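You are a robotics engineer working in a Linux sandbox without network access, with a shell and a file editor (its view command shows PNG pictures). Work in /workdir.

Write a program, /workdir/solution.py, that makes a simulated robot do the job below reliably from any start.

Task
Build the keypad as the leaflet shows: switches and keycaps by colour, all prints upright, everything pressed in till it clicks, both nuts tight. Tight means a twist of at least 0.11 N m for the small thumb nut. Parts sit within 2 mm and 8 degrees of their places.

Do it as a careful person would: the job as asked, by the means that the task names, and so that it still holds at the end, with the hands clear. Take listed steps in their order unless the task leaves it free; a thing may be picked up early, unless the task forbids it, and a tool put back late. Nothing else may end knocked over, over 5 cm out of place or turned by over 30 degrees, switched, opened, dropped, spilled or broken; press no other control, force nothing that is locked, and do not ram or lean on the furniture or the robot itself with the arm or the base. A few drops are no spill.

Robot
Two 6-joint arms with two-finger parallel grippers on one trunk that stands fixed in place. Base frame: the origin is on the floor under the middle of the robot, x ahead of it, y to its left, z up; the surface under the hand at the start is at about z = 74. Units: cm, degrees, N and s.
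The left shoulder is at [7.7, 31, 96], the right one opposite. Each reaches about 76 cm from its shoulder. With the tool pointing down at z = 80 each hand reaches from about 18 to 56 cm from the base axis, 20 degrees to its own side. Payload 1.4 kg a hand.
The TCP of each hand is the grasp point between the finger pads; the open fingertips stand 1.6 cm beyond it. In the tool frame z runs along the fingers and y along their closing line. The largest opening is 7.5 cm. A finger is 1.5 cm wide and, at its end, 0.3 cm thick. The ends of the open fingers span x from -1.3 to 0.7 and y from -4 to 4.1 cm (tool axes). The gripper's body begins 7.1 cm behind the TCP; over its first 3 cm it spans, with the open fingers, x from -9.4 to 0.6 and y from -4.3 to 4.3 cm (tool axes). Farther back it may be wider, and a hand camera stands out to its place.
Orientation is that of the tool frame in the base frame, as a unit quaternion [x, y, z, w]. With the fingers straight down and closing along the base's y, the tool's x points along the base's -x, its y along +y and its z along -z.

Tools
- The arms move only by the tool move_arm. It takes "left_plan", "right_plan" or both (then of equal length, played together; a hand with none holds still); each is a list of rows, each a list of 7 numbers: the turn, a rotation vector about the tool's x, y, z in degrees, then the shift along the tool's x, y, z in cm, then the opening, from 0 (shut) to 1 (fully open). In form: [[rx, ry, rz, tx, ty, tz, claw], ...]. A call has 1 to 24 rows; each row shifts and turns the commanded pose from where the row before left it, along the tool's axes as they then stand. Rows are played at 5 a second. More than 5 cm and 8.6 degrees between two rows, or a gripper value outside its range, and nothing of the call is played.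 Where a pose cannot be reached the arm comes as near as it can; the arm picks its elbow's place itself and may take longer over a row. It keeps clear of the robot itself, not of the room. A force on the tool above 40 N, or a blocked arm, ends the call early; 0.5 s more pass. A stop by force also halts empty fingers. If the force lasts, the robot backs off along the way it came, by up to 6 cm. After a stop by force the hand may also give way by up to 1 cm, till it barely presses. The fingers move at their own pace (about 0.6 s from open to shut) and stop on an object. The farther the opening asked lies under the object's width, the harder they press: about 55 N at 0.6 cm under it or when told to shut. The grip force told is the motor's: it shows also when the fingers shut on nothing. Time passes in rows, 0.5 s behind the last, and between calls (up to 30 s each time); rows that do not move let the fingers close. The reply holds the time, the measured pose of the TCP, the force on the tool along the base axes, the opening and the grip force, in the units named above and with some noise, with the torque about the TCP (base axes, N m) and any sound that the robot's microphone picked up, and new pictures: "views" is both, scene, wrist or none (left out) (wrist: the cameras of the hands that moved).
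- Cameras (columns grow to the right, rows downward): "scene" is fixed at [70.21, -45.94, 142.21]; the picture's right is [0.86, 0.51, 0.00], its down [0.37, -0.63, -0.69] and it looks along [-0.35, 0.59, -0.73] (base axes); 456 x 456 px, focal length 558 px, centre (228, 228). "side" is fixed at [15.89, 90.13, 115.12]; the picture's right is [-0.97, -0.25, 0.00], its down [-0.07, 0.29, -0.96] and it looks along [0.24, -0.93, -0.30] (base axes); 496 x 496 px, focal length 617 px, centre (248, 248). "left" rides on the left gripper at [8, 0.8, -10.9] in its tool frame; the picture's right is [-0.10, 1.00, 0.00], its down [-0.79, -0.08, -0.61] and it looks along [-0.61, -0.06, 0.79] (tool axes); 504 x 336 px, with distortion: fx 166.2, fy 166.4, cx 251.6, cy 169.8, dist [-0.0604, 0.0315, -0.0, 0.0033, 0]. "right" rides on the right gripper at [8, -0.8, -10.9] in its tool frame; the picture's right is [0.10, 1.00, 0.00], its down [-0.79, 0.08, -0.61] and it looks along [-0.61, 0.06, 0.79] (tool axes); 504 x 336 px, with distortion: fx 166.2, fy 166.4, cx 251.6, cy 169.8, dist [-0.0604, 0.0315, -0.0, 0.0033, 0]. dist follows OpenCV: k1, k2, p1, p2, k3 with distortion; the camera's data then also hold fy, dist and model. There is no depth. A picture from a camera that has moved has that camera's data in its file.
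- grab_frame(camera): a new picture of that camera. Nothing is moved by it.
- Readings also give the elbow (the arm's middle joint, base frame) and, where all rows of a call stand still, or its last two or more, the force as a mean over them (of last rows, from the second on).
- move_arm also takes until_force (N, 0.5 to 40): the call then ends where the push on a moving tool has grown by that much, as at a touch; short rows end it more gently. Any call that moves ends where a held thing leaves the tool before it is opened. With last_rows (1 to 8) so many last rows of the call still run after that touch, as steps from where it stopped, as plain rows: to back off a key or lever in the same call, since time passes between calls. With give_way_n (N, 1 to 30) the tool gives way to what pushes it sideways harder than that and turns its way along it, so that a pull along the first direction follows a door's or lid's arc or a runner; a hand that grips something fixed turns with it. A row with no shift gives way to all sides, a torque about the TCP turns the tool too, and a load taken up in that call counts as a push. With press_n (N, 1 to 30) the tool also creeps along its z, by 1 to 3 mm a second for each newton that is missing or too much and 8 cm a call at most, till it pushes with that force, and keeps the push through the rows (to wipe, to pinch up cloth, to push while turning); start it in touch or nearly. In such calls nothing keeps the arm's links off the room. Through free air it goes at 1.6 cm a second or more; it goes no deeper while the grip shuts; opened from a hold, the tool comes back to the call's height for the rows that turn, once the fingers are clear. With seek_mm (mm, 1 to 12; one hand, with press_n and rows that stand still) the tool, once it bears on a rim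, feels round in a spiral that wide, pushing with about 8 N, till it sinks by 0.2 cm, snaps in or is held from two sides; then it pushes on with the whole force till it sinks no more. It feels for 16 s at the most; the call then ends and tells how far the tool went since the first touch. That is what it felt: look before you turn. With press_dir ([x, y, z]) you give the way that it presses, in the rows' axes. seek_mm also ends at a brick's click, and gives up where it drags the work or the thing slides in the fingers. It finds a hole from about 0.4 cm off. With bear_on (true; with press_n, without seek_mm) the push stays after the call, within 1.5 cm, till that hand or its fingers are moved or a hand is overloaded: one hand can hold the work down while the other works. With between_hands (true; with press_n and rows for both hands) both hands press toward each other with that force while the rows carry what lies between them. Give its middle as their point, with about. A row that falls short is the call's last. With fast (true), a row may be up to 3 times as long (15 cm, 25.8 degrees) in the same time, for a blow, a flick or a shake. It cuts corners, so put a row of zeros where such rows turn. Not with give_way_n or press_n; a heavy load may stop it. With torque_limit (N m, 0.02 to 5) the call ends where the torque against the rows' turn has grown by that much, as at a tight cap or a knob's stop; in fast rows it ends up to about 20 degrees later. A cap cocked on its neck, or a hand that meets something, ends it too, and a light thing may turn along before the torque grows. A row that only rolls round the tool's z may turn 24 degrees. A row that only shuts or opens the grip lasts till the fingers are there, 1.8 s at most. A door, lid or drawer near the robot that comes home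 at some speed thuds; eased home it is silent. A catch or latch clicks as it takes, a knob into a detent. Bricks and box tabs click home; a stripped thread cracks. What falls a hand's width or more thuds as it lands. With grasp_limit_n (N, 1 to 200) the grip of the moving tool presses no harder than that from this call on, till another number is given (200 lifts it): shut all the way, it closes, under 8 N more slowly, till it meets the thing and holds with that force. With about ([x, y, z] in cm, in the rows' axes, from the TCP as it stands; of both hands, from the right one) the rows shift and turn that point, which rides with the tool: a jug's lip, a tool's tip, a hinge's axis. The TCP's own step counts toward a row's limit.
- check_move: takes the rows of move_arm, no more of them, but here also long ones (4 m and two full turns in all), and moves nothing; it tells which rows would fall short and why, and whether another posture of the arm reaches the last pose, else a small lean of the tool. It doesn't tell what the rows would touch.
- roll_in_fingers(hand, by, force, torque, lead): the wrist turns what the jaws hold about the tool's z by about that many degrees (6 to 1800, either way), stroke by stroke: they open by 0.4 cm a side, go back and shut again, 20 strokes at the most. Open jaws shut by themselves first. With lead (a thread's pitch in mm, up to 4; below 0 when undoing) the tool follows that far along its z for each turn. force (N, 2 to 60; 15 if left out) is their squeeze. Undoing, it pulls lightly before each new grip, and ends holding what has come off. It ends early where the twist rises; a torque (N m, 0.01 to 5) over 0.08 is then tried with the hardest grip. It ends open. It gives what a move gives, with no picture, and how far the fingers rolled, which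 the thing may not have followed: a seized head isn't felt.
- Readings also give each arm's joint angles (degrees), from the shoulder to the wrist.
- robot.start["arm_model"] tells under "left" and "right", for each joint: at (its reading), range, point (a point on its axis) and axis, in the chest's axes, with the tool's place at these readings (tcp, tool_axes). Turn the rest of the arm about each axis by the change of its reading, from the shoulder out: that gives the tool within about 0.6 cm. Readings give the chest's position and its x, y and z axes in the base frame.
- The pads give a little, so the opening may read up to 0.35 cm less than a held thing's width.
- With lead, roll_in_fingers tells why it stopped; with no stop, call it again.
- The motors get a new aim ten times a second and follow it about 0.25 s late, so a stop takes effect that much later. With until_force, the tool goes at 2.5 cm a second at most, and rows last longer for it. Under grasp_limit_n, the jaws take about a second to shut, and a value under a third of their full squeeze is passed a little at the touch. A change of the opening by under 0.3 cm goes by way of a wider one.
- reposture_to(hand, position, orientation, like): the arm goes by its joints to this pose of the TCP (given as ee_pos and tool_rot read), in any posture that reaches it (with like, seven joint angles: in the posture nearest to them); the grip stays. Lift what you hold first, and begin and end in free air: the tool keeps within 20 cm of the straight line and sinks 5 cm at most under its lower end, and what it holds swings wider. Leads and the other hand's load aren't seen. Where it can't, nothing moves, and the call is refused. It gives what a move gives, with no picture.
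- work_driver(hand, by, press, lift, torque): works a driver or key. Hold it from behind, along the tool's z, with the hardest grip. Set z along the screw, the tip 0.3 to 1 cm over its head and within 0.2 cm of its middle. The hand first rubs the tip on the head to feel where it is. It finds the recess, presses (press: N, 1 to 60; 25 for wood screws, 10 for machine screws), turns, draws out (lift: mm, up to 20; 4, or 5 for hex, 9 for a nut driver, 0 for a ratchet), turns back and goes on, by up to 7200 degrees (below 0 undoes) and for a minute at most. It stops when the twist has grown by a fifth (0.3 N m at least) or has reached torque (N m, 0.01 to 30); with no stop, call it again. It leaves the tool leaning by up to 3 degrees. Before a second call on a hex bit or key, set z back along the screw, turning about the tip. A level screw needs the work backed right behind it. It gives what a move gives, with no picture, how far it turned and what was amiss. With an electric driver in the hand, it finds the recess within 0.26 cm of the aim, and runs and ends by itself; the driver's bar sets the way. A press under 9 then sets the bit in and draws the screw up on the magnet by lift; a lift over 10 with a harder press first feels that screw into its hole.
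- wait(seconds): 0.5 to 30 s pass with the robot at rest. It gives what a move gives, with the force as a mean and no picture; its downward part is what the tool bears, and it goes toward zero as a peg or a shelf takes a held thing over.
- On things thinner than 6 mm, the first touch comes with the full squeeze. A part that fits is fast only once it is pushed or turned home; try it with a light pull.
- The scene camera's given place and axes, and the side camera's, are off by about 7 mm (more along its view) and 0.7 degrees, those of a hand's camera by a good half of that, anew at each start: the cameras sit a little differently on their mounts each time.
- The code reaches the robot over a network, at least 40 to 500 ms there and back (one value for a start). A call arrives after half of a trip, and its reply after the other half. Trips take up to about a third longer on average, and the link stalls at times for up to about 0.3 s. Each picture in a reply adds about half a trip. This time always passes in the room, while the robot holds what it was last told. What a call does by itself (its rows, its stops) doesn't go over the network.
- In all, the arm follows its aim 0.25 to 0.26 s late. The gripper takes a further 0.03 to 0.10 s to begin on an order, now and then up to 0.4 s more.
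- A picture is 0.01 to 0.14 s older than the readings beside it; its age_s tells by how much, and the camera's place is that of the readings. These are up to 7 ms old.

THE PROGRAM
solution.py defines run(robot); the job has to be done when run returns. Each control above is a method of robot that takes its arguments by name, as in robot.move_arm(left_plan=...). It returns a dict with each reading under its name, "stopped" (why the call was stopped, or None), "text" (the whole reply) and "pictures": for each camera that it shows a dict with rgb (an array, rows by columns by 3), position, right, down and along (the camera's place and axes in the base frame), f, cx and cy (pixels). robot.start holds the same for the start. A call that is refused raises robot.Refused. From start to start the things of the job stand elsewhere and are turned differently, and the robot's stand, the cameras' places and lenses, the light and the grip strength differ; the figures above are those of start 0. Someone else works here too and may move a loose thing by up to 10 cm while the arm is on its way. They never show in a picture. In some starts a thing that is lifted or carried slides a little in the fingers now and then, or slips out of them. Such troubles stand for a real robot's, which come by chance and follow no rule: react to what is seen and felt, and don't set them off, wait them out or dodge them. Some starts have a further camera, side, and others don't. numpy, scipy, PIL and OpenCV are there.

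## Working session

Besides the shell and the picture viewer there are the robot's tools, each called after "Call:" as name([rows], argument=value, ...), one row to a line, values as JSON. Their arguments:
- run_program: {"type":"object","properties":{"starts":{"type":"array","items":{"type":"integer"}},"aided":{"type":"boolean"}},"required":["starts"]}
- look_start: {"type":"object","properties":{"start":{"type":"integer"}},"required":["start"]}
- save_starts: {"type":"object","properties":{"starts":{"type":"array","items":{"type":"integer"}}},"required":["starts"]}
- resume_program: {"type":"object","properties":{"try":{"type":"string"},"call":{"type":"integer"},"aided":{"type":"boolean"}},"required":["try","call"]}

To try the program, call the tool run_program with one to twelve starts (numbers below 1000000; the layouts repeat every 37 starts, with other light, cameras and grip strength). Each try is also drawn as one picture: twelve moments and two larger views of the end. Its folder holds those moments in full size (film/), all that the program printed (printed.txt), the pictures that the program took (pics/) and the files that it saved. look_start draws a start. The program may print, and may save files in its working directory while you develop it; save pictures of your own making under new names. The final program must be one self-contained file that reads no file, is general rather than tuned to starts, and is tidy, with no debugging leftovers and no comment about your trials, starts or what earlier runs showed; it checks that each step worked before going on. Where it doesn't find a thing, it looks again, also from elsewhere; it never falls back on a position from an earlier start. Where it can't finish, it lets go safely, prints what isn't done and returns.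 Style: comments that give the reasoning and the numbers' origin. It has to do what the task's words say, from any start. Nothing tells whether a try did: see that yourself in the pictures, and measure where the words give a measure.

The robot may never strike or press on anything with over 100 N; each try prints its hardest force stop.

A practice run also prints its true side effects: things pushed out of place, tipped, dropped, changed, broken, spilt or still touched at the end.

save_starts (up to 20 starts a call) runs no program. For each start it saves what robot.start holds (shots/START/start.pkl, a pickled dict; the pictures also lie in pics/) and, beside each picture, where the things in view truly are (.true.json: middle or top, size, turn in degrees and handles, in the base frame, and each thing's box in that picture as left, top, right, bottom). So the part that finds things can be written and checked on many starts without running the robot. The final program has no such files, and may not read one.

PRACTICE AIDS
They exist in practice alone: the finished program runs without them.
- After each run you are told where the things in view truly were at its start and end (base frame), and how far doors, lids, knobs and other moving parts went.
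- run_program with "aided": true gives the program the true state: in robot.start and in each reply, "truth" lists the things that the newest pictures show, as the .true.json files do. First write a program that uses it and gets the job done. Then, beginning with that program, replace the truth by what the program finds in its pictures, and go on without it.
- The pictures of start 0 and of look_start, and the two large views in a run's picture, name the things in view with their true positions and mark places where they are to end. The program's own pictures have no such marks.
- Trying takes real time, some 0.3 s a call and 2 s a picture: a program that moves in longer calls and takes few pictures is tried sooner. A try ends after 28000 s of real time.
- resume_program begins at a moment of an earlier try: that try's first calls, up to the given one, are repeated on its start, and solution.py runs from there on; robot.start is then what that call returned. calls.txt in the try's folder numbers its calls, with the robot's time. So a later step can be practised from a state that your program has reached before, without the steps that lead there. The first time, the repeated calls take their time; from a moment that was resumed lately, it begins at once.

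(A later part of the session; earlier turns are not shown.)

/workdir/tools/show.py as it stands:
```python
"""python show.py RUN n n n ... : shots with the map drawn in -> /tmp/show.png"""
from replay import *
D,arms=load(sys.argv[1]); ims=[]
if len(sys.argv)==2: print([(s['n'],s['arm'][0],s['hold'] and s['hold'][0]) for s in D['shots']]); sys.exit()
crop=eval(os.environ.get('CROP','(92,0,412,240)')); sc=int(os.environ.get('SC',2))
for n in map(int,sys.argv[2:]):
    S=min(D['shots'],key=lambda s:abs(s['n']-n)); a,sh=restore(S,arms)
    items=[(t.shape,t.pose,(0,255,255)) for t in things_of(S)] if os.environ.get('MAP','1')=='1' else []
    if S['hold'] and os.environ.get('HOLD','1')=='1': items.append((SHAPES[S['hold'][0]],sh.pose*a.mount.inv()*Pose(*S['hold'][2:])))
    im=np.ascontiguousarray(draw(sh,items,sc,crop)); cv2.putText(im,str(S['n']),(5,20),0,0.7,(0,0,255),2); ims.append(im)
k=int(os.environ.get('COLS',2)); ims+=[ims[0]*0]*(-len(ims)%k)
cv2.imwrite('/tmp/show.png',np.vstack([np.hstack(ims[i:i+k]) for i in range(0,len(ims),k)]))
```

```bash
cd /workdir; ls; wc -l src/*.py; cat build.sh
```

```text
__pycache__
build.sh
exp
log.txt
old
pics
runs
shots
solution.py
src
src_v1
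start0
tools
v
   106 src/a_geom.py
    88 src/b_shapes.py
    93 src/c_parts.py
   151 src/d_shot.py
   266 src/e_arm.py
   206 src/f_world.py
   225 src/fa_find.py
    79 src/fab_stray.py
    77 src/fb_terrain.py
   259 src/g_plan.py
   238 src/h_bench.py
   314 src/i_carry.py
    72 src/j_feel.py
   454 src/k_job.py
  2628 total
#!/bin/bash
# dev build: ./build.sh [extra files]; final build: ./build.sh final
cd /workdir
if [ "$1" = final ]; then cat $(ls src/*.py | LC_ALL=C sort) | grep -v '#D$' > solution.py
else cat $(ls src/*.py | LC_ALL=C sort) exp/dbg.py exp/dev.py "$@" > solution.py; fi
python -m py_compile solution.py
```

```bash
cd /workdir; sed -n 440,640p runs/038_start1043/log.txt | cut -c1-220
```

```text
  grip 1.70 off [ 0.18 -0.09 -0.02] F [-0.4  0.4  0.4]
  refit base 0.00 0 -> 0.70 7 [-0.05  0.41  0.  ]
  in hand 7 1.00 1.00 [ 0.14 -0.06 -0.36] [-0.1  -0.01 -0.01]
  set down [28.19 -1.84 74.21 yaw 89.8 tilt 0.4] [n 922 t 1461 real 2347 cpu 87 loose 0]
PART red cap [28.19 -1.84 74.00 yaw 89.8 tilt 0.0] votes [2.8  1.13 0.95 1.17] [n 925 t 1465 real 2352 cpu 87 loose 0]
  plan red cap cost 1.10 left 180 8 (0, 0, 0) direct
  identify red cap -> red cap 1.06 votes [4.58 1.79 1.44 1.84]
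  lowered 0 [-0.07 -0.08 -0.19] [ 0.05 -0.04 -0.08]
  grip 1.72 off [-0.04  0.05  0.08] F [-0.8 -0.1  0.5]
  in hand 7 1.00 1.00 [-0.03 -0.02 -0.01] [-0.09 -0.01 -0.01]
  pad [51.27 9.88 74.02 yaw 175.8 tilt 0.2] (0.81, 296) slip [ 0.02  0.03 -0.06] [-0.01 -0.04  0.03] [n 938 t 1485 real 2373 cpu 88 loose 0]
  in hand 1 1.00 0.87 [-0.05 -0.11  0.  ] [ 0.01 -0.02 -0.  ]
   ref aim [-0.47  0.39] at [-0.39  0.5  -0.29] F 2.10 
   ref aim [-0.52 -0.31] at [-0.57 -0.28 -0.31] F 2.60 
   tap aim [0. 0.] at [-0.07  0.01 -0.31] F 6.10 
  IN red cap left residual [ 0.05 -0.01 -0.08] [0.06 0.01 0.07] [n 948 t 1497 real 2391 cpu 88 loose 0]
  lowered 0 [-0.16 -0.46 -0.01] [ 0.1  -0.06  0.06]
   touch red cap left 8 [ 0.01  0.02 -0.18] F [-3.   1.4  3. ] 
   poke 8 red cap [-0.05  0.02  0.06] F [-1.3  1.1  6.9]  [n 956 t 1507 real 2403 cpu 88 loose 0]
   poke 14 red cap [-0.11 -0.05  0.2 ] F [ 1.9 -1.  13.8] heard: snap [n 957 t 1508 real 2405 cpu 88 loose -1]
  identify white cap -> white cap 1.20 votes [10.64 15.06 10.76 26.44]
PART white cap [38.64 -12.93 74.03 yaw 72.7 tilt 0.0] votes [10.64 15.06 10.76 26.44] [n 963 t 1519 real 2416 cpu 89 loose 0]
  plan white cap cost 4.07 right 90 0 (0, 0, 0) ('via', '[37.60 -1.80 74.00 yaw -150.0 tilt 0.0]', 'left', 180, 8, 0)
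  identify white cap -> white cap 1.11 votes [11.37 16.14 11.5  28.26]
  lowered 0 [ 0.51 -0.66  0.12] [0.49 0.21 0.07]
  lowered 1 [-0.05 -0.1   0.06] [ 0.03  0.14 -0.13]
  grip 1.72 off [-0.14  0.01  0.13] F [0.1 0.3 0.4]
  in hand 7 0.93 0.99 [-0.06  0.08  0.54] [-0.02  0.02 -0.01]
  set down [36.65 -1.74 73.95 yaw -150.1 tilt 0.6] [n 985 t 1548 real 2451 cpu 92 loose 0]
PART white cap [36.65 -1.74 74.00 yaw -150.1 tilt 0.0] votes [28.26 11.37 16.14 11.5 ] [n 988 t 1552 real 2454 cpu 92 loose 0]
  plan white cap cost 1.10 left 180 8 (0, 0, 0) direct
  identify white cap -> white cap 1.25 votes [30.01 12.03 17.19 12.15]
  lowered 0 [ 0.1   0.09 -0.21] [-0.04  0.02 -0.08]
  grip 1.70 off [0.03 0.04 0.08] F [-1.   1.   1.5]
  in hand 7 1.00 0.99 [-0.02 -0.17 -0.28] [ 0.05 -0.01  0.  ]
  pad [51.27 9.87 74.02 yaw 175.9 tilt 0.2] (0.77, 272) slip [ 0.01 -0.02 -0.  ] [0.02 0.02 0.02] [n 1005 t 1575 real 2479 cpu 93 loose 0]
  in hand 1 0.88 0.50 [-0.05 -0.11 -0.01] [ 0.01  0.   -0.01]
   ref aim [-0.47  0.39] at [-0.45  0.43 -0.31] F 1.10 
   ref aim [-0.52 -0.31] at [-0.62 -0.14 -0.32] F 3.70 
   tap aim [0. 0.] at [-0.17 -0.11 -0.15] F 1.90 
   tap aim [0. 0.] at [-0.03 -0.03 -0.24] F 2.30 heard: pop, pop
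  TROUBLE a catch has let go under the taps [n 1016 t 1589 real 2499 cpu 93 loose 2]
  set down [42.69 18.91 73.97 yaw 90.1 tilt 0.6] [n 1021 t 1597 real 2509 cpu 94 loose 2]
SLACKEN left 48 [n 1025 t 1601 real 2516 cpu 96 loose 2]
  pad [51.32 9.88 74.02 yaw 176.1 tilt 0.2] (0.73, 272) slip [-0.08 -0.27 -0.2 ] [-0.06 -0.1   0.06] [n 1027 t 1608 real 2519 cpu 97 loose 2]
  lowered 0 [-0.32 -0.43 -0.14] [ 0.18 -0.11  0.22]
  lowered 1 [-0.04  0.24 -0.12] [-0.06 -0.04  0.  ]
SLACKEN left 88 [n 1040 t 1622 real 2540 cpu 99 loose 2]
  pad [51.26 9.95 74.02 yaw 176.4 tilt 0.2] (0.73, 256) slip [ 0.09 -0.2   0.15] [ 0.02  0.1  -0.05] [n 1042 t 1628 real 2543 cpu 99 loose 2]
  lowered 0 [-0.18 -0.77 -0.06] [ 0.3  -0.12  0.31]
  lowered 1 [-0.15 -0.3   0.02] [ 0.15 -0.09  0.01]
  way to poke white switch left 270 0 0.00
  pad [51.29 9.87 74.02 yaw 176.4 tilt 0.2] (0.75, 388) slip [-0.14 -0.24  0.24] [ 0.03  0.01 -0.06] [n 1055 t 1648 real 2563 cpu 101 loose 2]
  lowered 0 [-0.02  0.17 -0.17] [ 0.03 -0.06 -0.04]
   touch white switch left 0 [-0.03  0.1   0.03] F [-1.1  0.9  3.5] heard: snap
  way to poke red cap left 90 0 0.00
  pad [51.27 9.95 74.02 yaw 176.0 tilt 0.2] (0.76, 411) slip [-0.11 -0.26 -0.35] [-0.11 -0.1  -0.03] [n 1065 t 1661 real 2575 cpu 103 loose 1]
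  lowered 0 [-0.14 -0.18 -0.07] [ 0.11 -0.04 -0.04]
   touch red cap left 0 [-0.08  0.06 -0.01] F [-1.2 -0.2  2.3] 
   poke 8 red cap [-0.14 -0.13  0.11] F [ 1.9 -0.3  7.7]  [n 1071 t 1668 real 2580 cpu 103 loose 1]
  way to poke controller left 240 0 0.02
  pad [51.33 9.83 74.02 yaw 176.0 tilt 0.2] (0.75, 339) slip [-0.05 -0.16 -0.04] [0.01 0.02 0.02] [n 1076 t 1677 real 2589 cpu 105 loose 1]
  lowered 0 [-0.06 -0.26 -0.08] [ 0.05 -0.06 -0.01]
   touch controller left 0 [-0.08  0.06  0.2 ] F [-2.7  0.8  2.3] 
   poke 8 controller [-0.04  0.19  0.29] F [ 1.1 -1.5  8.4]  [n 1082 t 1684 real 2596 cpu 105 loose 1]
  way to poke display left 60 0 1.48
  refit knob 0.62 15 -> 0.67 20 [-0.01 -0.27 -0.  ]
  pad [51.27 9.88 74.02 yaw 176.5 tilt 0.2] (0.85, 458) slip [-0.29 -0.14  0.31] [-0.1   0.16 -0.03] [n 1087 t 1694 real 2607 cpu 107 loose 1]
  lowered 0 [-0.06 -0.48 -0.05] [ 0.1  -0.15 -0.  ]
   touch display left 0 [ 0.02  0.01 -0.03] F [-0.6  0.2  3.3] 
   poke 8 display [-0.02  0.    0.13] F [ 1.4 -2.1  8.4]  [n 1092 t 1700 real 2613 cpu 107 loose 1]
  way to poke white switch left 270 0 0.00
  pad [51.37 9.80 74.02 yaw 176.3 tilt 0.2] (0.77, 389) slip [ 0.08 -0.23 -0.06] [-0.03 -0.13 -0.1 ] [n 1097 t 1709 real 2622 cpu 108 loose 1]
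  lowered 0 [-0.07 -0.23  0.07] [ 0.08 -0.06 -0.  ]
   touch white switch left 0 [-0.12  0.06  0.1 ] F [-1.6  0.4  2.1] 
   poke 8 white switch [-0.21 -0.04  0.18] F [-0.6  0.   6.4]  [n 1103 t 1716 real 2628 cpu 108 loose 1]
   poke 14 white switch [-0.23 -0.13  0.32] F [ 0.9 -0.8 13.1]  [n 1104 t 1717 real 2630 cpu 108 loose 1]
  way to poke red cap left 90 0 0.00
  pad [51.35 9.86 74.02 yaw 176.1 tilt 0.2] (0.77, 412) slip [-0.07 -0.23 -0.23] [-0.07 -0.12 -0.02] [n 1109 t 1725 real 2639 cpu 110 loose 1]
  lowered 0 [-0.11 -0.34  0.22] [0.17 0.01 0.1 ]
  lowered 1 [-0.27 -0.17  0.06] [ 0.03 -0.02 -0.  ]
   touch red cap left 0 [-0.02  0.06 -0.08] F [-1.9  1.3  0.9] 
   poke 8 red cap [-0.08 -0.01  0.11] F [-0.6  0.9  6.7]  [n 1116 t 1733 real 2645 cpu 110 loose 1]
   poke 14 red cap [-0.11 -0.07  0.25] F [ 0.6 -1.6 15.5]  [n 1117 t 1735 real 2647 cpu 110 loose 1]
  way to poke controller left 240 0 0.02
  pad [51.38 9.81 74.02 yaw 176.1 tilt 0.2] (0.76, 334) slip [-0.04 -0.1   0.01] [ 0.02 -0.01  0.03] [n 1122 t 1744 real 2657 cpu 112 loose 1]
  lowered 0 [-0.22 -0.63  0.14] [ 0.26 -0.06  0.22]
  lowered 1 [-0.04 -0.27 -0.12] [ 0.13 -0.01  0.26]
  lowered 2 [-0.24 -0.38  0.14] [ 0.06 -0.05  0.06]
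   touch controller left 0 [-0.04  0.02  0.17] F [-2.   0.1  2.1] 
   poke 8 controller [-0.02  0.16  0.26] F [-0.4 -1.3  6. ]  [n 1136 t 1758 real 2672 cpu 112 loose 1]
   poke 14 controller [-0.05  0.15  0.41] F [ 1.3 -1.2 11.9]  [n 1137 t 1760 real 2675 cpu 112 loose 1]
  way to poke display left 60 0 1.49
  pad [51.31 9.78 74.02 yaw 176.0 tilt 0.2] (0.86, 442) slip [-0.14 -0.06 -0.02] [-0.05  0.09 -0.  ] [n 1142 t 1769 real 2685 cpu 114 loose 1]
  lowered 0 [-0.11 -0.37 -0.15] [ 0.13 -0.04  0.06]
   touch display left 0 [-0.09 -0.02 -0.13] F [ 1.5 -0.1  1.2] 
   poke 8 display [-0.19 -0.08  0.07] F [ 0.7 -0.3  7.2]  [n 1147 t 1775 real 2693 cpu 114 loose 1]
   poke 14 display [-0.32 -0.09  0.26] F [-0.6  0.9 13.1]  [n 1148 t 1777 real 2697 cpu 114 loose 1]
  way to poke orange cap left 240 0 0.12
  pad [51.38 9.78 74.02 yaw 176.1 tilt 0.2] (0.79, 419) slip [-0.02 -0.07  0.01] [ 0.03 -0.05 -0.  ] [n 1153 t 1786 real 2710 cpu 116 loose 1]
  lowered 0 [-0.11 -0.27  0.13] [ 0.12 -0.02  0.09]
   touch orange cap left 0 [-0.07 -0.02 -0.11] F [-0.2 -0.1  0.3] 
   poke 8 orange cap [-0.12  0.05  0.13] F [0.4 0.1 8.4]  [n 1158 t 1792 real 2718 cpu 116 loose 1]
   poke 14 orange cap [-0.14  0.02  0.27] F [ 0.9 -0.7 14.5]  [n 1159 t 1794 real 2722 cpu 116 loose 1]
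  way to poke yellow cap left 60 0 0.24
  pad [51.36 9.84 74.02 yaw 176.3 tilt 0.2] (0.83, 377) slip [ 0.04 -0.    0.19] [ 0.04  0.06 -0.06] [n 1164 t 1803 real 2736 cpu 118 loose 1]
  lowered 0 [-0.25 -0.39  0.14] [ 0.14 -0.09  0.12]
  lowered 1 [-0.19 -0.48  0.03] [ 0.25 -0.17  0.27]
  lowered 2 [ 0.08  0.19 -0.03] [ 0.01 -0.   -0.06]
   touch yellow cap left 0 [-0.02 -0.08 -0.06] F [-2.2  0.8 -0.1] 
   poke 8 yellow cap [-0.14 -0.08  0.18] F [-1.5 -0.3  7.8]  [n 1175 t 1815 real 2747 cpu 118 loose 1]
   poke 14 yellow cap [-0.15 -0.11  0.32] F [ 0.3  0.  13.4]  [n 1176 t 1816 real 2750 cpu 118 loose 1]
  way to poke green cap left 60 0 1.07
  pad [51.38 9.85 74.02 yaw 176.4 tilt 0.2] (0.92, 441) slip [-0.17 -0.02  0.01] [-0.07 -0.16 -0.  ] [n 1181 t 1824 real 2762 cpu 120 loose 1]
  lowered 0 [-0.12  0.03 -0.16] [ 0.03 -0.11  0.02]
   touch green cap left 0 [ 0.05  0.06 -0.03] F [-2.1  0.   1.5] 
   poke 8 green cap [-0.02 -0.13  0.12] F [1.  0.3 8.7]  [n 1187 t 1831 real 2771 cpu 120 loose 1]
   poke 14 green cap [-0.1  -0.23  0.31] F [ 0.7  0.7 14.2]  [n 1188 t 1833 real 2775 cpu 120 loose 1]
  way to poke blue cap left 270 -8 3.10
  pad [51.40 9.78 74.02 yaw 176.1 tilt 0.2] (0.78, 426) slip [ 0.03  0.05 -0.02] [-0.07 -0.03 -0.02] [n 1193 t 1843 real 2787 cpu 122 loose 1]
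  lowered 0 [-0.08  0.02 -0.06] [0.04 0.02 0.32]
  lowered 1 [ 0.08 -0.15 -0.05] [0.01 0.04 0.13]
   touch blue cap left -8 [-0.04 -0.17  0.04] F [-3.3  2.1  2.3] 
   poke 8 blue cap [-0.07 -0.04  0.2 ] F [-0.5 -0.6  7. ]  [n 1203 t 1853 real 2798 cpu 122 loose 1]
   poke 14 blue cap [-0.24  0.14  0.44] F [-2.3  0.4 11.8] heard: pop [n 1204 t 1855 real 2802 cpu 122 loose 2]
  way to poke white switch left 270 0 0.00
  pad [51.40 9.79 74.02 yaw 176.1 tilt 0.2] (0.75, 376) slip [-0.13 -0.2   0.23] [ 0.06  0.02 -0.08] [n 1209 t 1864 real 2815 cpu 124 loose 2]
  lowered 0 [-0.28 -0.23  0.3 ] [ 0.14 -0.19  0.09]
  lowered 1 [-0.12 -0.23  0.21] [ 0.15 -0.04 -0.07]
   touch white switch left 0 [ 0.02 -0.01  0.06] F [-2.4  1.2  1.3] 
   poke 8 white switch [-0.02 -0.1   0.2 ] F [-1.1  0.4  5.9]  [n 1218 t 1874 real 2827 cpu 124 loose 2]
   poke 14 white switch [-0.03 -0.08  0.31] F [-0.2  0.6 12.1]  [n 1219 t 1876 real 2831 cpu 124 loose 2]
  way to poke red cap left 90 0 0.00
  pad [51.39 9.87 74.02 yaw 176.0 tilt 0.2] (0.74, 397) slip [-0.11 -0.17 -0.16] [-0.02 -0.11 -0.05] [n 1224 t 1883 real 2843 cpu 125 loose 2]
  lowered 0 [-0.01  0.27 -0.01] [-0.06 -0.   -0.08]
   touch red cap left 0 [-0.03  0.07  0.03] F [-1.6  0.5  2.3] 
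   poke 8 red cap [-0.04 -0.04  0.15] F [ 0.4 -0.2  7.9]  [n 1229 t 1890 real 2851 cpu 125 loose 2]
   poke 14 red cap [-0.11 -0.12  0.28] F [ 0.3 -0.1 12.7]  [n 1230 t 1891 real 2854 cpu 125 loose 2]
  way to poke controller left 240 0 0.02
  pad [51.38 9.79 74.02 yaw 175.9 tilt 0.2] (0.78, 353) slip [-0.   -0.15 -0.09] [0.07 0.06 0.02] [n 1235 t 1900 real 2866 cpu 127 loose 2]
  lowered 0 [-0.11 -0.08 -0.42] [ 0.03 -0.13 -0.06]
   touch controller left 0 [-0.1   0.05  0.15] F [-0.1 -0.2  3.1] 
   poke 8 controller [-0.1   0.27  0.28] F [-0.3  0.9  4.3]  [n 1240 t 1906 real 2873 cpu 127 loose 2]
   poke 14 controller [-0.11  0.35  0.42] F [ 1.  -0.7 12.9]  [n 1241 t 1908 real 2877 cpu 127 loose 2]
  way to poke display left 60 0 1.51
  pad [51.33 9.77 74.02 yaw 176.0 tilt 0.2] (0.87, 448) slip [-0.15 -0.   -0.06] [-0.05  0.11 -0.02] [n 1246 t 1917 real 2889 cpu 129 loose 2]
  lowered 0 [-0.26 -0.28  0.17] [ 0.08 -0.01  0.38]
  lowered 1 [-0.26 -0.28  0.07] [ 0.12 -0.1   0.34]
  lowered 2 [0.09 0.04 0.01] [-0.03 -0.04 -0.1 ]
   touch display left 0 [-0.06 -0.03 -0.1 ] F [ 0.   0.6 -0.3] 
   poke 8 display [-0.1  -0.14  0.13] F [-0.4 -0.7  9. ]  [n 1261 t 1932 real 2903 cpu 129 loose 2]
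   poke 14 display [-0.23 -0.18  0.26] F [ 1.  -0.3 13.7]  [n 1262 t 1934 real 2906 cpu 129 loose 2]
  way to poke orange cap left 60 0 0.12
  refit knob 0.62 15 -> 0.70 19 [-0.29 -0.   -0.  ]
  pad [51.38 9.82 74.02 yaw 176.2 tilt 0.2] (0.87, 430) slip [-0.   -0.14 -0.03] [-0.04 -0.12 -0.08] [n 1267 t 1942 real 2915 cpu 130 loose 2]
  lowered 0 [-0.1  -0.06 -0.11] [ 0.06 -0.11 -0.08]
   touch orange cap left 0 [-0.09  0.    0.03] F [-1.1  0.5  2.4] 
   poke 8 orange cap [-0.17 -0.06  0.19] F [-0.5  0.7  6.4]  [n 1273 t 1949 real 2923 cpu 130 loose 2]
   poke 14 orange cap [-0.24 -0.19  0.29] F [ 1.2 -0.8 14. ]  [n 1274 t 1950 real 2925 cpu 130 loose 2]
  way to poke yellow cap left 60 0 0.25
  pad [51.40 9.86 74.02 yaw 176.5 tilt 0.2] (0.85, 406) slip [-0.16  0.04 -0.01] [-0.03 -0.1  -0.03] [n 1279 t 1958 real 2933 cpu 132 loose 2]
  lowered 0 [ 0.07 -0.01 -0.07] [ 0.05 -0.    0.01]
   touch yellow cap left 0 [-0.09 -0.03  0.  ] F [-3.3  0.7  2.5] 
   poke 8 yellow cap [-0.18 -0.19  0.13] F [ 2.1 -1.1  8.8]  [n 1285 t 1965 real 2939 cpu 132 loose 2]
   poke 14 yellow cap [-0.27 -0.27  0.28] F [ 0.8 -1.7 14. ]  [n 1286 t 1966 real 2941 cpu 132 loose 2]
  way to poke green cap left 60 0 1.11
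  pad [51.39 9.88 74.02 yaw 176.6 tilt 0.2] (0.89, 403) slip [-0.09  0.19  0.03] [-0.06 -0.09 -0.05] [n 1291 t 1974 real 2949 cpu 134 loose 2]
  lowered 0 [-0.28 -0.39 -0.06] [ 0.18 -0.03  0.36]
  lowered 1 [0.11 0.08 0.29] [-0.04 -0.01 -0.08]
   touch green cap left 0 [ 0.03 -0.01 -0.47] F [-2.7  1.   0.1] 
   poke 8 green cap [-0.24 -0.18  0.19] F [ 0.3 -0.5 10.4]  [n 1299 t 1983 real 2956 cpu 134 loose 2]
   poke 14 green cap [-0.3  -0.12  0.33] F [ 1.8 -0.6 13.3]  [n 1300 t 1984 real 2958 cpu 134 loose 2]
  way to poke blue cap left 270 -8 2.94
  pad [51.42 9.78 74.02 yaw 176.1 tilt 0.2] (0.79, 428) slip [ 0.09  0.04 -0.01] [-0.    0.02 -0.  ] [n 1305 t 1994 real 2968 cpu 136 loose 2]
  lowered 0 [ 0.13 -0.91  0.16] [ 0.32 -0.05  0.39]
  lowered 1 [ 0.14 -0.28 -0.05] [ 0.11 -0.02  0.37]
  lowered 2 [-0.27 -0.83  0.  ] [ 0.4  -0.05  0.31]
  lowered 3 [-0.35 -0.42 -0.02] [ 0.26 -0.02  0.28]
  lowered 4 [ 0.14  0.04 -0.07] [-0.03  0.03  0.38]
  TROUBLE the fingers do not come to their place [n 1318 t 2008 real 2977 cpu 136 loose 2]
WRITE OFF [n 1318 t 2008 real 2977 cpu 136 loose 2]
PART white cap [42.81 18.80 74.00 yaw 89.0 tilt 0.0] votes [49.17 19.96 28.38 20.18] [n 1318 t 2008 real 2977 cpu 136 loose 2]
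  plan white cap cost 2.60 left 180 8 (0, 0, 0) direct
  identify white cap -> white cap 1.13 votes [50.58 20.62 29.26 20.86]
  lowered 0 [-0.15 -0.43  0.07] [ 0.13 -0.1   0.03]
  grip 1.72 off [-0.11  0.14 -0.01] F [-1.7  0.3  1.7]
  in hand 7 0.87 0.99 [ 0.13 -0.16 -0.31] [0.07 0.   0.01]
  pad [51.38 9.87 74.01 yaw 176.0 tilt 0.2] (0.76, 265) slip [ 0.23 -0.1   0.19] [0.07 0.2  0.04] [n 1330 t 2027 real 2997 cpu 138 loose 2]
  in hand 1 0.87 0.51 [-0.04 -0.1  -0.04] [ 0.   -0.01 -0.01]
   ref aim [-0.47  0.38] at [-0.58  0.37 -0.22] F 2.80 
   ref aim [-0.52 -0.31] at [-0.45 -0.38 -0.23] F 4.10 
   tap aim [0. 0.] at [-0.05 -0.1  -0.13] F 3.20 
   tap aim [0.   0.03] at [-0.03 -0.11 -0.11] F 2.00 
   tap aim [0.   0.03] at [-0.02 -0.04 -0.11] F 4.10 
   tap aim [0.02 0.05] at [ 0.04  0.   -0.08] F 5.60 
   tap aim [-0.02  0.07] at [-0.04  0.07 -0.32] F 4.30 
  IN white cap left residual [ 0.03  0.06 -0.07] [ 0.04 -0.06  0.07] [n 1344 t 2046 real 3034 cpu 138 loose 2]
  lowered 0 [-0.19 -0.15  0.18] [ 0.12 -0.04 -0.05]
   touch white cap left 8 [-0.03  0.03 -0.23] F [-1.3  0.3  3.4] 
   poke 8 white cap [-0.11 -0.02  0.01] F [-0.4  0.2  7. ] heard: snap [n 1352 t 2056 real 3048 cpu 138 loose 1]
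SCREW left 24 48 [n 1355 t 2058 real 3058 cpu 140 loose 2]
```

```bash
cd /workdir/tools; SC=2 COLS=3 CROP="(152,40,352,240)" python show.py 038_start1037 1060 1064 1084 1089 1098 2>&1 | tail -8; cd ..; grep -n "white cap\|TROUBLE\|stray\|HIGH\|right" runs/038_start1037/log.txt | tail -60 | cut -c1-200
```

```text
418:  plan red cap cost 1.48 right 180 16 (0, 0, 0) direct
428:  IN red cap right residual [-0.03  0.01 -0.11] [ 0.   -0.02  0.11] [n 974 t 1733 real 2519 cpu 111 loose 0]
430:   touch red cap right 16 [ 0.02 -0.06 -0.3 ] F [-1.3 -1.3  3.9] 
432:PART white cap [33.53 -20.43 74.02 yaw 84.8 tilt 0.0] votes [3.88 6.05 3.83 8.84] [n 984 t 1747 real 2538 cpu 111 loose 0]
433:  plan white cap cost 3.85 right 90 0 (0, 0, 0) ('via', '[42.40 -17.80 74.00 yaw -90.0 tilt 0.0]', 'right', 180, 8, 0)
434:  identify white cap -> white cap 0.93 votes [ 4.85  7.46  4.79 11.1 ]
439:PART white cap [42.82 -17.52 74.00 yaw -89.4 tilt 0.0] votes [11.1   4.85  7.46  4.79] [n 1002 t 1775 real 2562 cpu 113 loose 0]
440:  plan white cap cost 3.68 right 180 -8 (0, 0, 0) ('via', '[42.40 -17.80 74.00 yaw 180.0 tilt 0.0]', 'right', 180, 8, 0)
441:  identify white cap -> white cap 1.05 votes [13.36  5.73  8.83  5.74]
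445:  !! 1015 ['stopped in row 12 (right hand): the held thing left the tool; the commanded pose is now the measured one']
446:  TROUBLE the right arm was stopped on its way [n 1015 t 1794 real 2579 cpu 116 loose 0]
448:  adopt white cap [66.52 -28.38 74.00 yaw 82.2 tilt 0.0] 0.41
449:  NOT THERE white cap [66.52 -28.38 74.00 yaw 82.2 tilt 0.0] {'base': (0.0, 0)}
450:  stray? white cap 0.80 [44.66 -11.10 74.94 yaw -23.9 tilt 104.0]
451:  stray! white cap 0.60 [44.57 -11.08 74.97 yaw -19.4 tilt 101.9] [n 1034 t 1824 real 2603 cpu 120 loose 0]
452:  right white cap cost 15.52 right 180 0.75 39 -32 tilt 101.92 -> 30.93
457:  HIGH
458:  TROUBLE the white cap had fallen [n 1054 t 1855 real 2630 cpu 121 loose 0]
460:  adopt white cap [42.97 -13.99 74.00 yaw 84.2 tilt 0.0] 0.81
461:PART white cap [42.97 -13.99 74.00 yaw 84.2 tilt 0.0] votes [0.35 0.25 0.26 0.26] [n 1060 t 1864 real 2637 cpu 122 loose 0]
462:  plan white cap cost 3.67 right 270 0 (0, 0, 0) ('via', '[42.40 -16.20 74.00 yaw 120.0 tilt 0.0]', 'right', 180, 16, 0)
463:  identify white cap -> white switch 0.52 votes [0.49 0.27 0.33 0.28]
469:PART white cap [42.88 -16.03 74.00 yaw 119.5 tilt 0.0] votes [0.49 0.27 0.33 0.28] [n 1080 t 1893 real 2661 cpu 125 loose 0]
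470:  plan white cap cost 1.48 right 180 16 (0, 0, 0) direct
471:  identify white cap -> white switch 0.26 votes [0.53 0.29 0.38 0.29]
472:  NOT THERE white cap [43.20 -16.83 74.00 yaw 118.0 tilt 0.0] {'base': (0.67, 54)}
473:  adopt white cap [42.85 -16.22 74.00 yaw 29.0 tilt 0.0] 0.86
474:  TROUBLE the white cap is not where it was [n 1084 t 1899 real 2668 cpu 126 loose 0]
475:PART white cap [42.85 -16.22 74.00 yaw 29.0 tilt 0.0] votes [1.1  0.91 1.13 0.94] [n 1085 t 1901 real 2669 cpu 126 loose 0]
476:  plan white cap cost 1.17 right 180 8 (0, 0, 0) direct
477:  identify white cap -> white switch 0.42 votes [1.1  0.91 1.13 0.94]
534:  TROUBLE the white cap finds no hole [n 1175 t 2051 real 2945 cpu 129 loose 0]
536:PART white cap [42.55 -17.56 74.00 yaw -179.7 tilt 0.0] votes [1.13 0.94 1.1  0.91] [n 1182 t 2063 real 2954 cpu 129 loose 0]
537:  plan white cap cost 2.68 right 180 8 (0, 0, 0) direct
539:  identify white cap -> white switch 0.44 votes [1.13 0.94 1.1  0.91]
597:  TROUBLE the white cap finds no hole [n 1274 t 2214 real 3204 cpu 132 loose 0]
599:PART white cap [42.45 -17.53 74.00 yaw -179.4 tilt 0.0] votes [1.13 0.94 1.1  0.91] [n 1281 t 2226 real 3217 cpu 132 loose 0]
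600:  plan white cap cost 4.10 right 180 0 (0, 0, 0) ('via', '[31.20 3.00 74.00 yaw -90.0 tilt 0.0]', 'left', 0, 16, 0)
601:  identify white cap -> white switch 0.48 votes [1.13 0.97 1.1  0.97]
606:PART white cap [31.31 3.23 74.00 yaw -90.3 tilt 0.0] votes [1.13 0.97 1.1  0.97] [n 1299 t 2253 real 3293 cpu 135 loose 0]
607:  plan white cap cost 1.82 left 0 16 (0, 0, 0) direct
609:  NOT THERE white cap [31.31 3.23 74.00 yaw -90.3 tilt 0.0] {'base': (0.72, 270)}
610:  TROUBLE the white cap is not where it was [n 1305 t 2264 real 3303 cpu 137 loose 0]
612:  adopt white cap [31.57 2.74 74.00 yaw 1.7 tilt 0.0] 0.89
613:PART white cap [31.57 2.74 74.00 yaw 1.7 tilt 0.0] votes [0.73 0.9  0.67 0.69] [n 1312 t 2275 real 3312 cpu 138 loose 0]
614:  plan white cap cost 3.95 left 270 0 (0, 0, 0) ('via', '[42.40 19.00 74.00 yaw 0.0 tilt 0.0]', 'left', 0, 16, 0)
615:  identify white cap -> white switch 0.42 votes [0.77 1.08 0.71 0.81]
619:  TROUBLE the white cap has slipped [n 1324 t 2290 real 3327 cpu 140 loose 0]
621:PART white cap [43.14 18.77 74.00 yaw 0.3 tilt 0.0] votes [1.08 0.71 0.81 0.77] [n 1332 t 2305 real 3344 cpu 141 loose 0]
622:  plan white cap cost 1.77 left 0 16 (0, 0, 0) direct
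623:  NOT THERE white cap [43.14 18.77 74.00 yaw 0.3 tilt 0.0] {'base': (0.54, 258)}
624:  adopt white cap [43.59 19.47 74.00 yaw 5.8 tilt 0.0] 0.75
625:  TROUBLE the white cap is not where it was [n 1336 t 2311 real 3351 cpu 142 loose 0]
627:  identify white cap -> white switch 0.71 votes [0.97 0.74 1.18 0.63]
628:  NOT THERE white cap [44.18 19.55 74.00 yaw 3.7 tilt 0.0] {'base': (0.59, 148)}
630:  stray? white cap 0.52 [43.23 19.46 74.68 yaw -82.3 tilt 42.3]
633:  stray! white cap 0.46 [43.44 19.71 74.00 yaw -0.0 tilt 1.4] [n 1355 t 2343 real 3384 cpu 147 loose 0]
634:  right white cap cost 0.76 left 0 0.25 0 0 tilt 1.39 -> 1.39
635:  TROUBLE a finger stands on something [n 1364 t 2357 real 3399 cpu 149 loose 0]
636:GAVE UP cap white the white cap would not go in (a finger stands on something)
```

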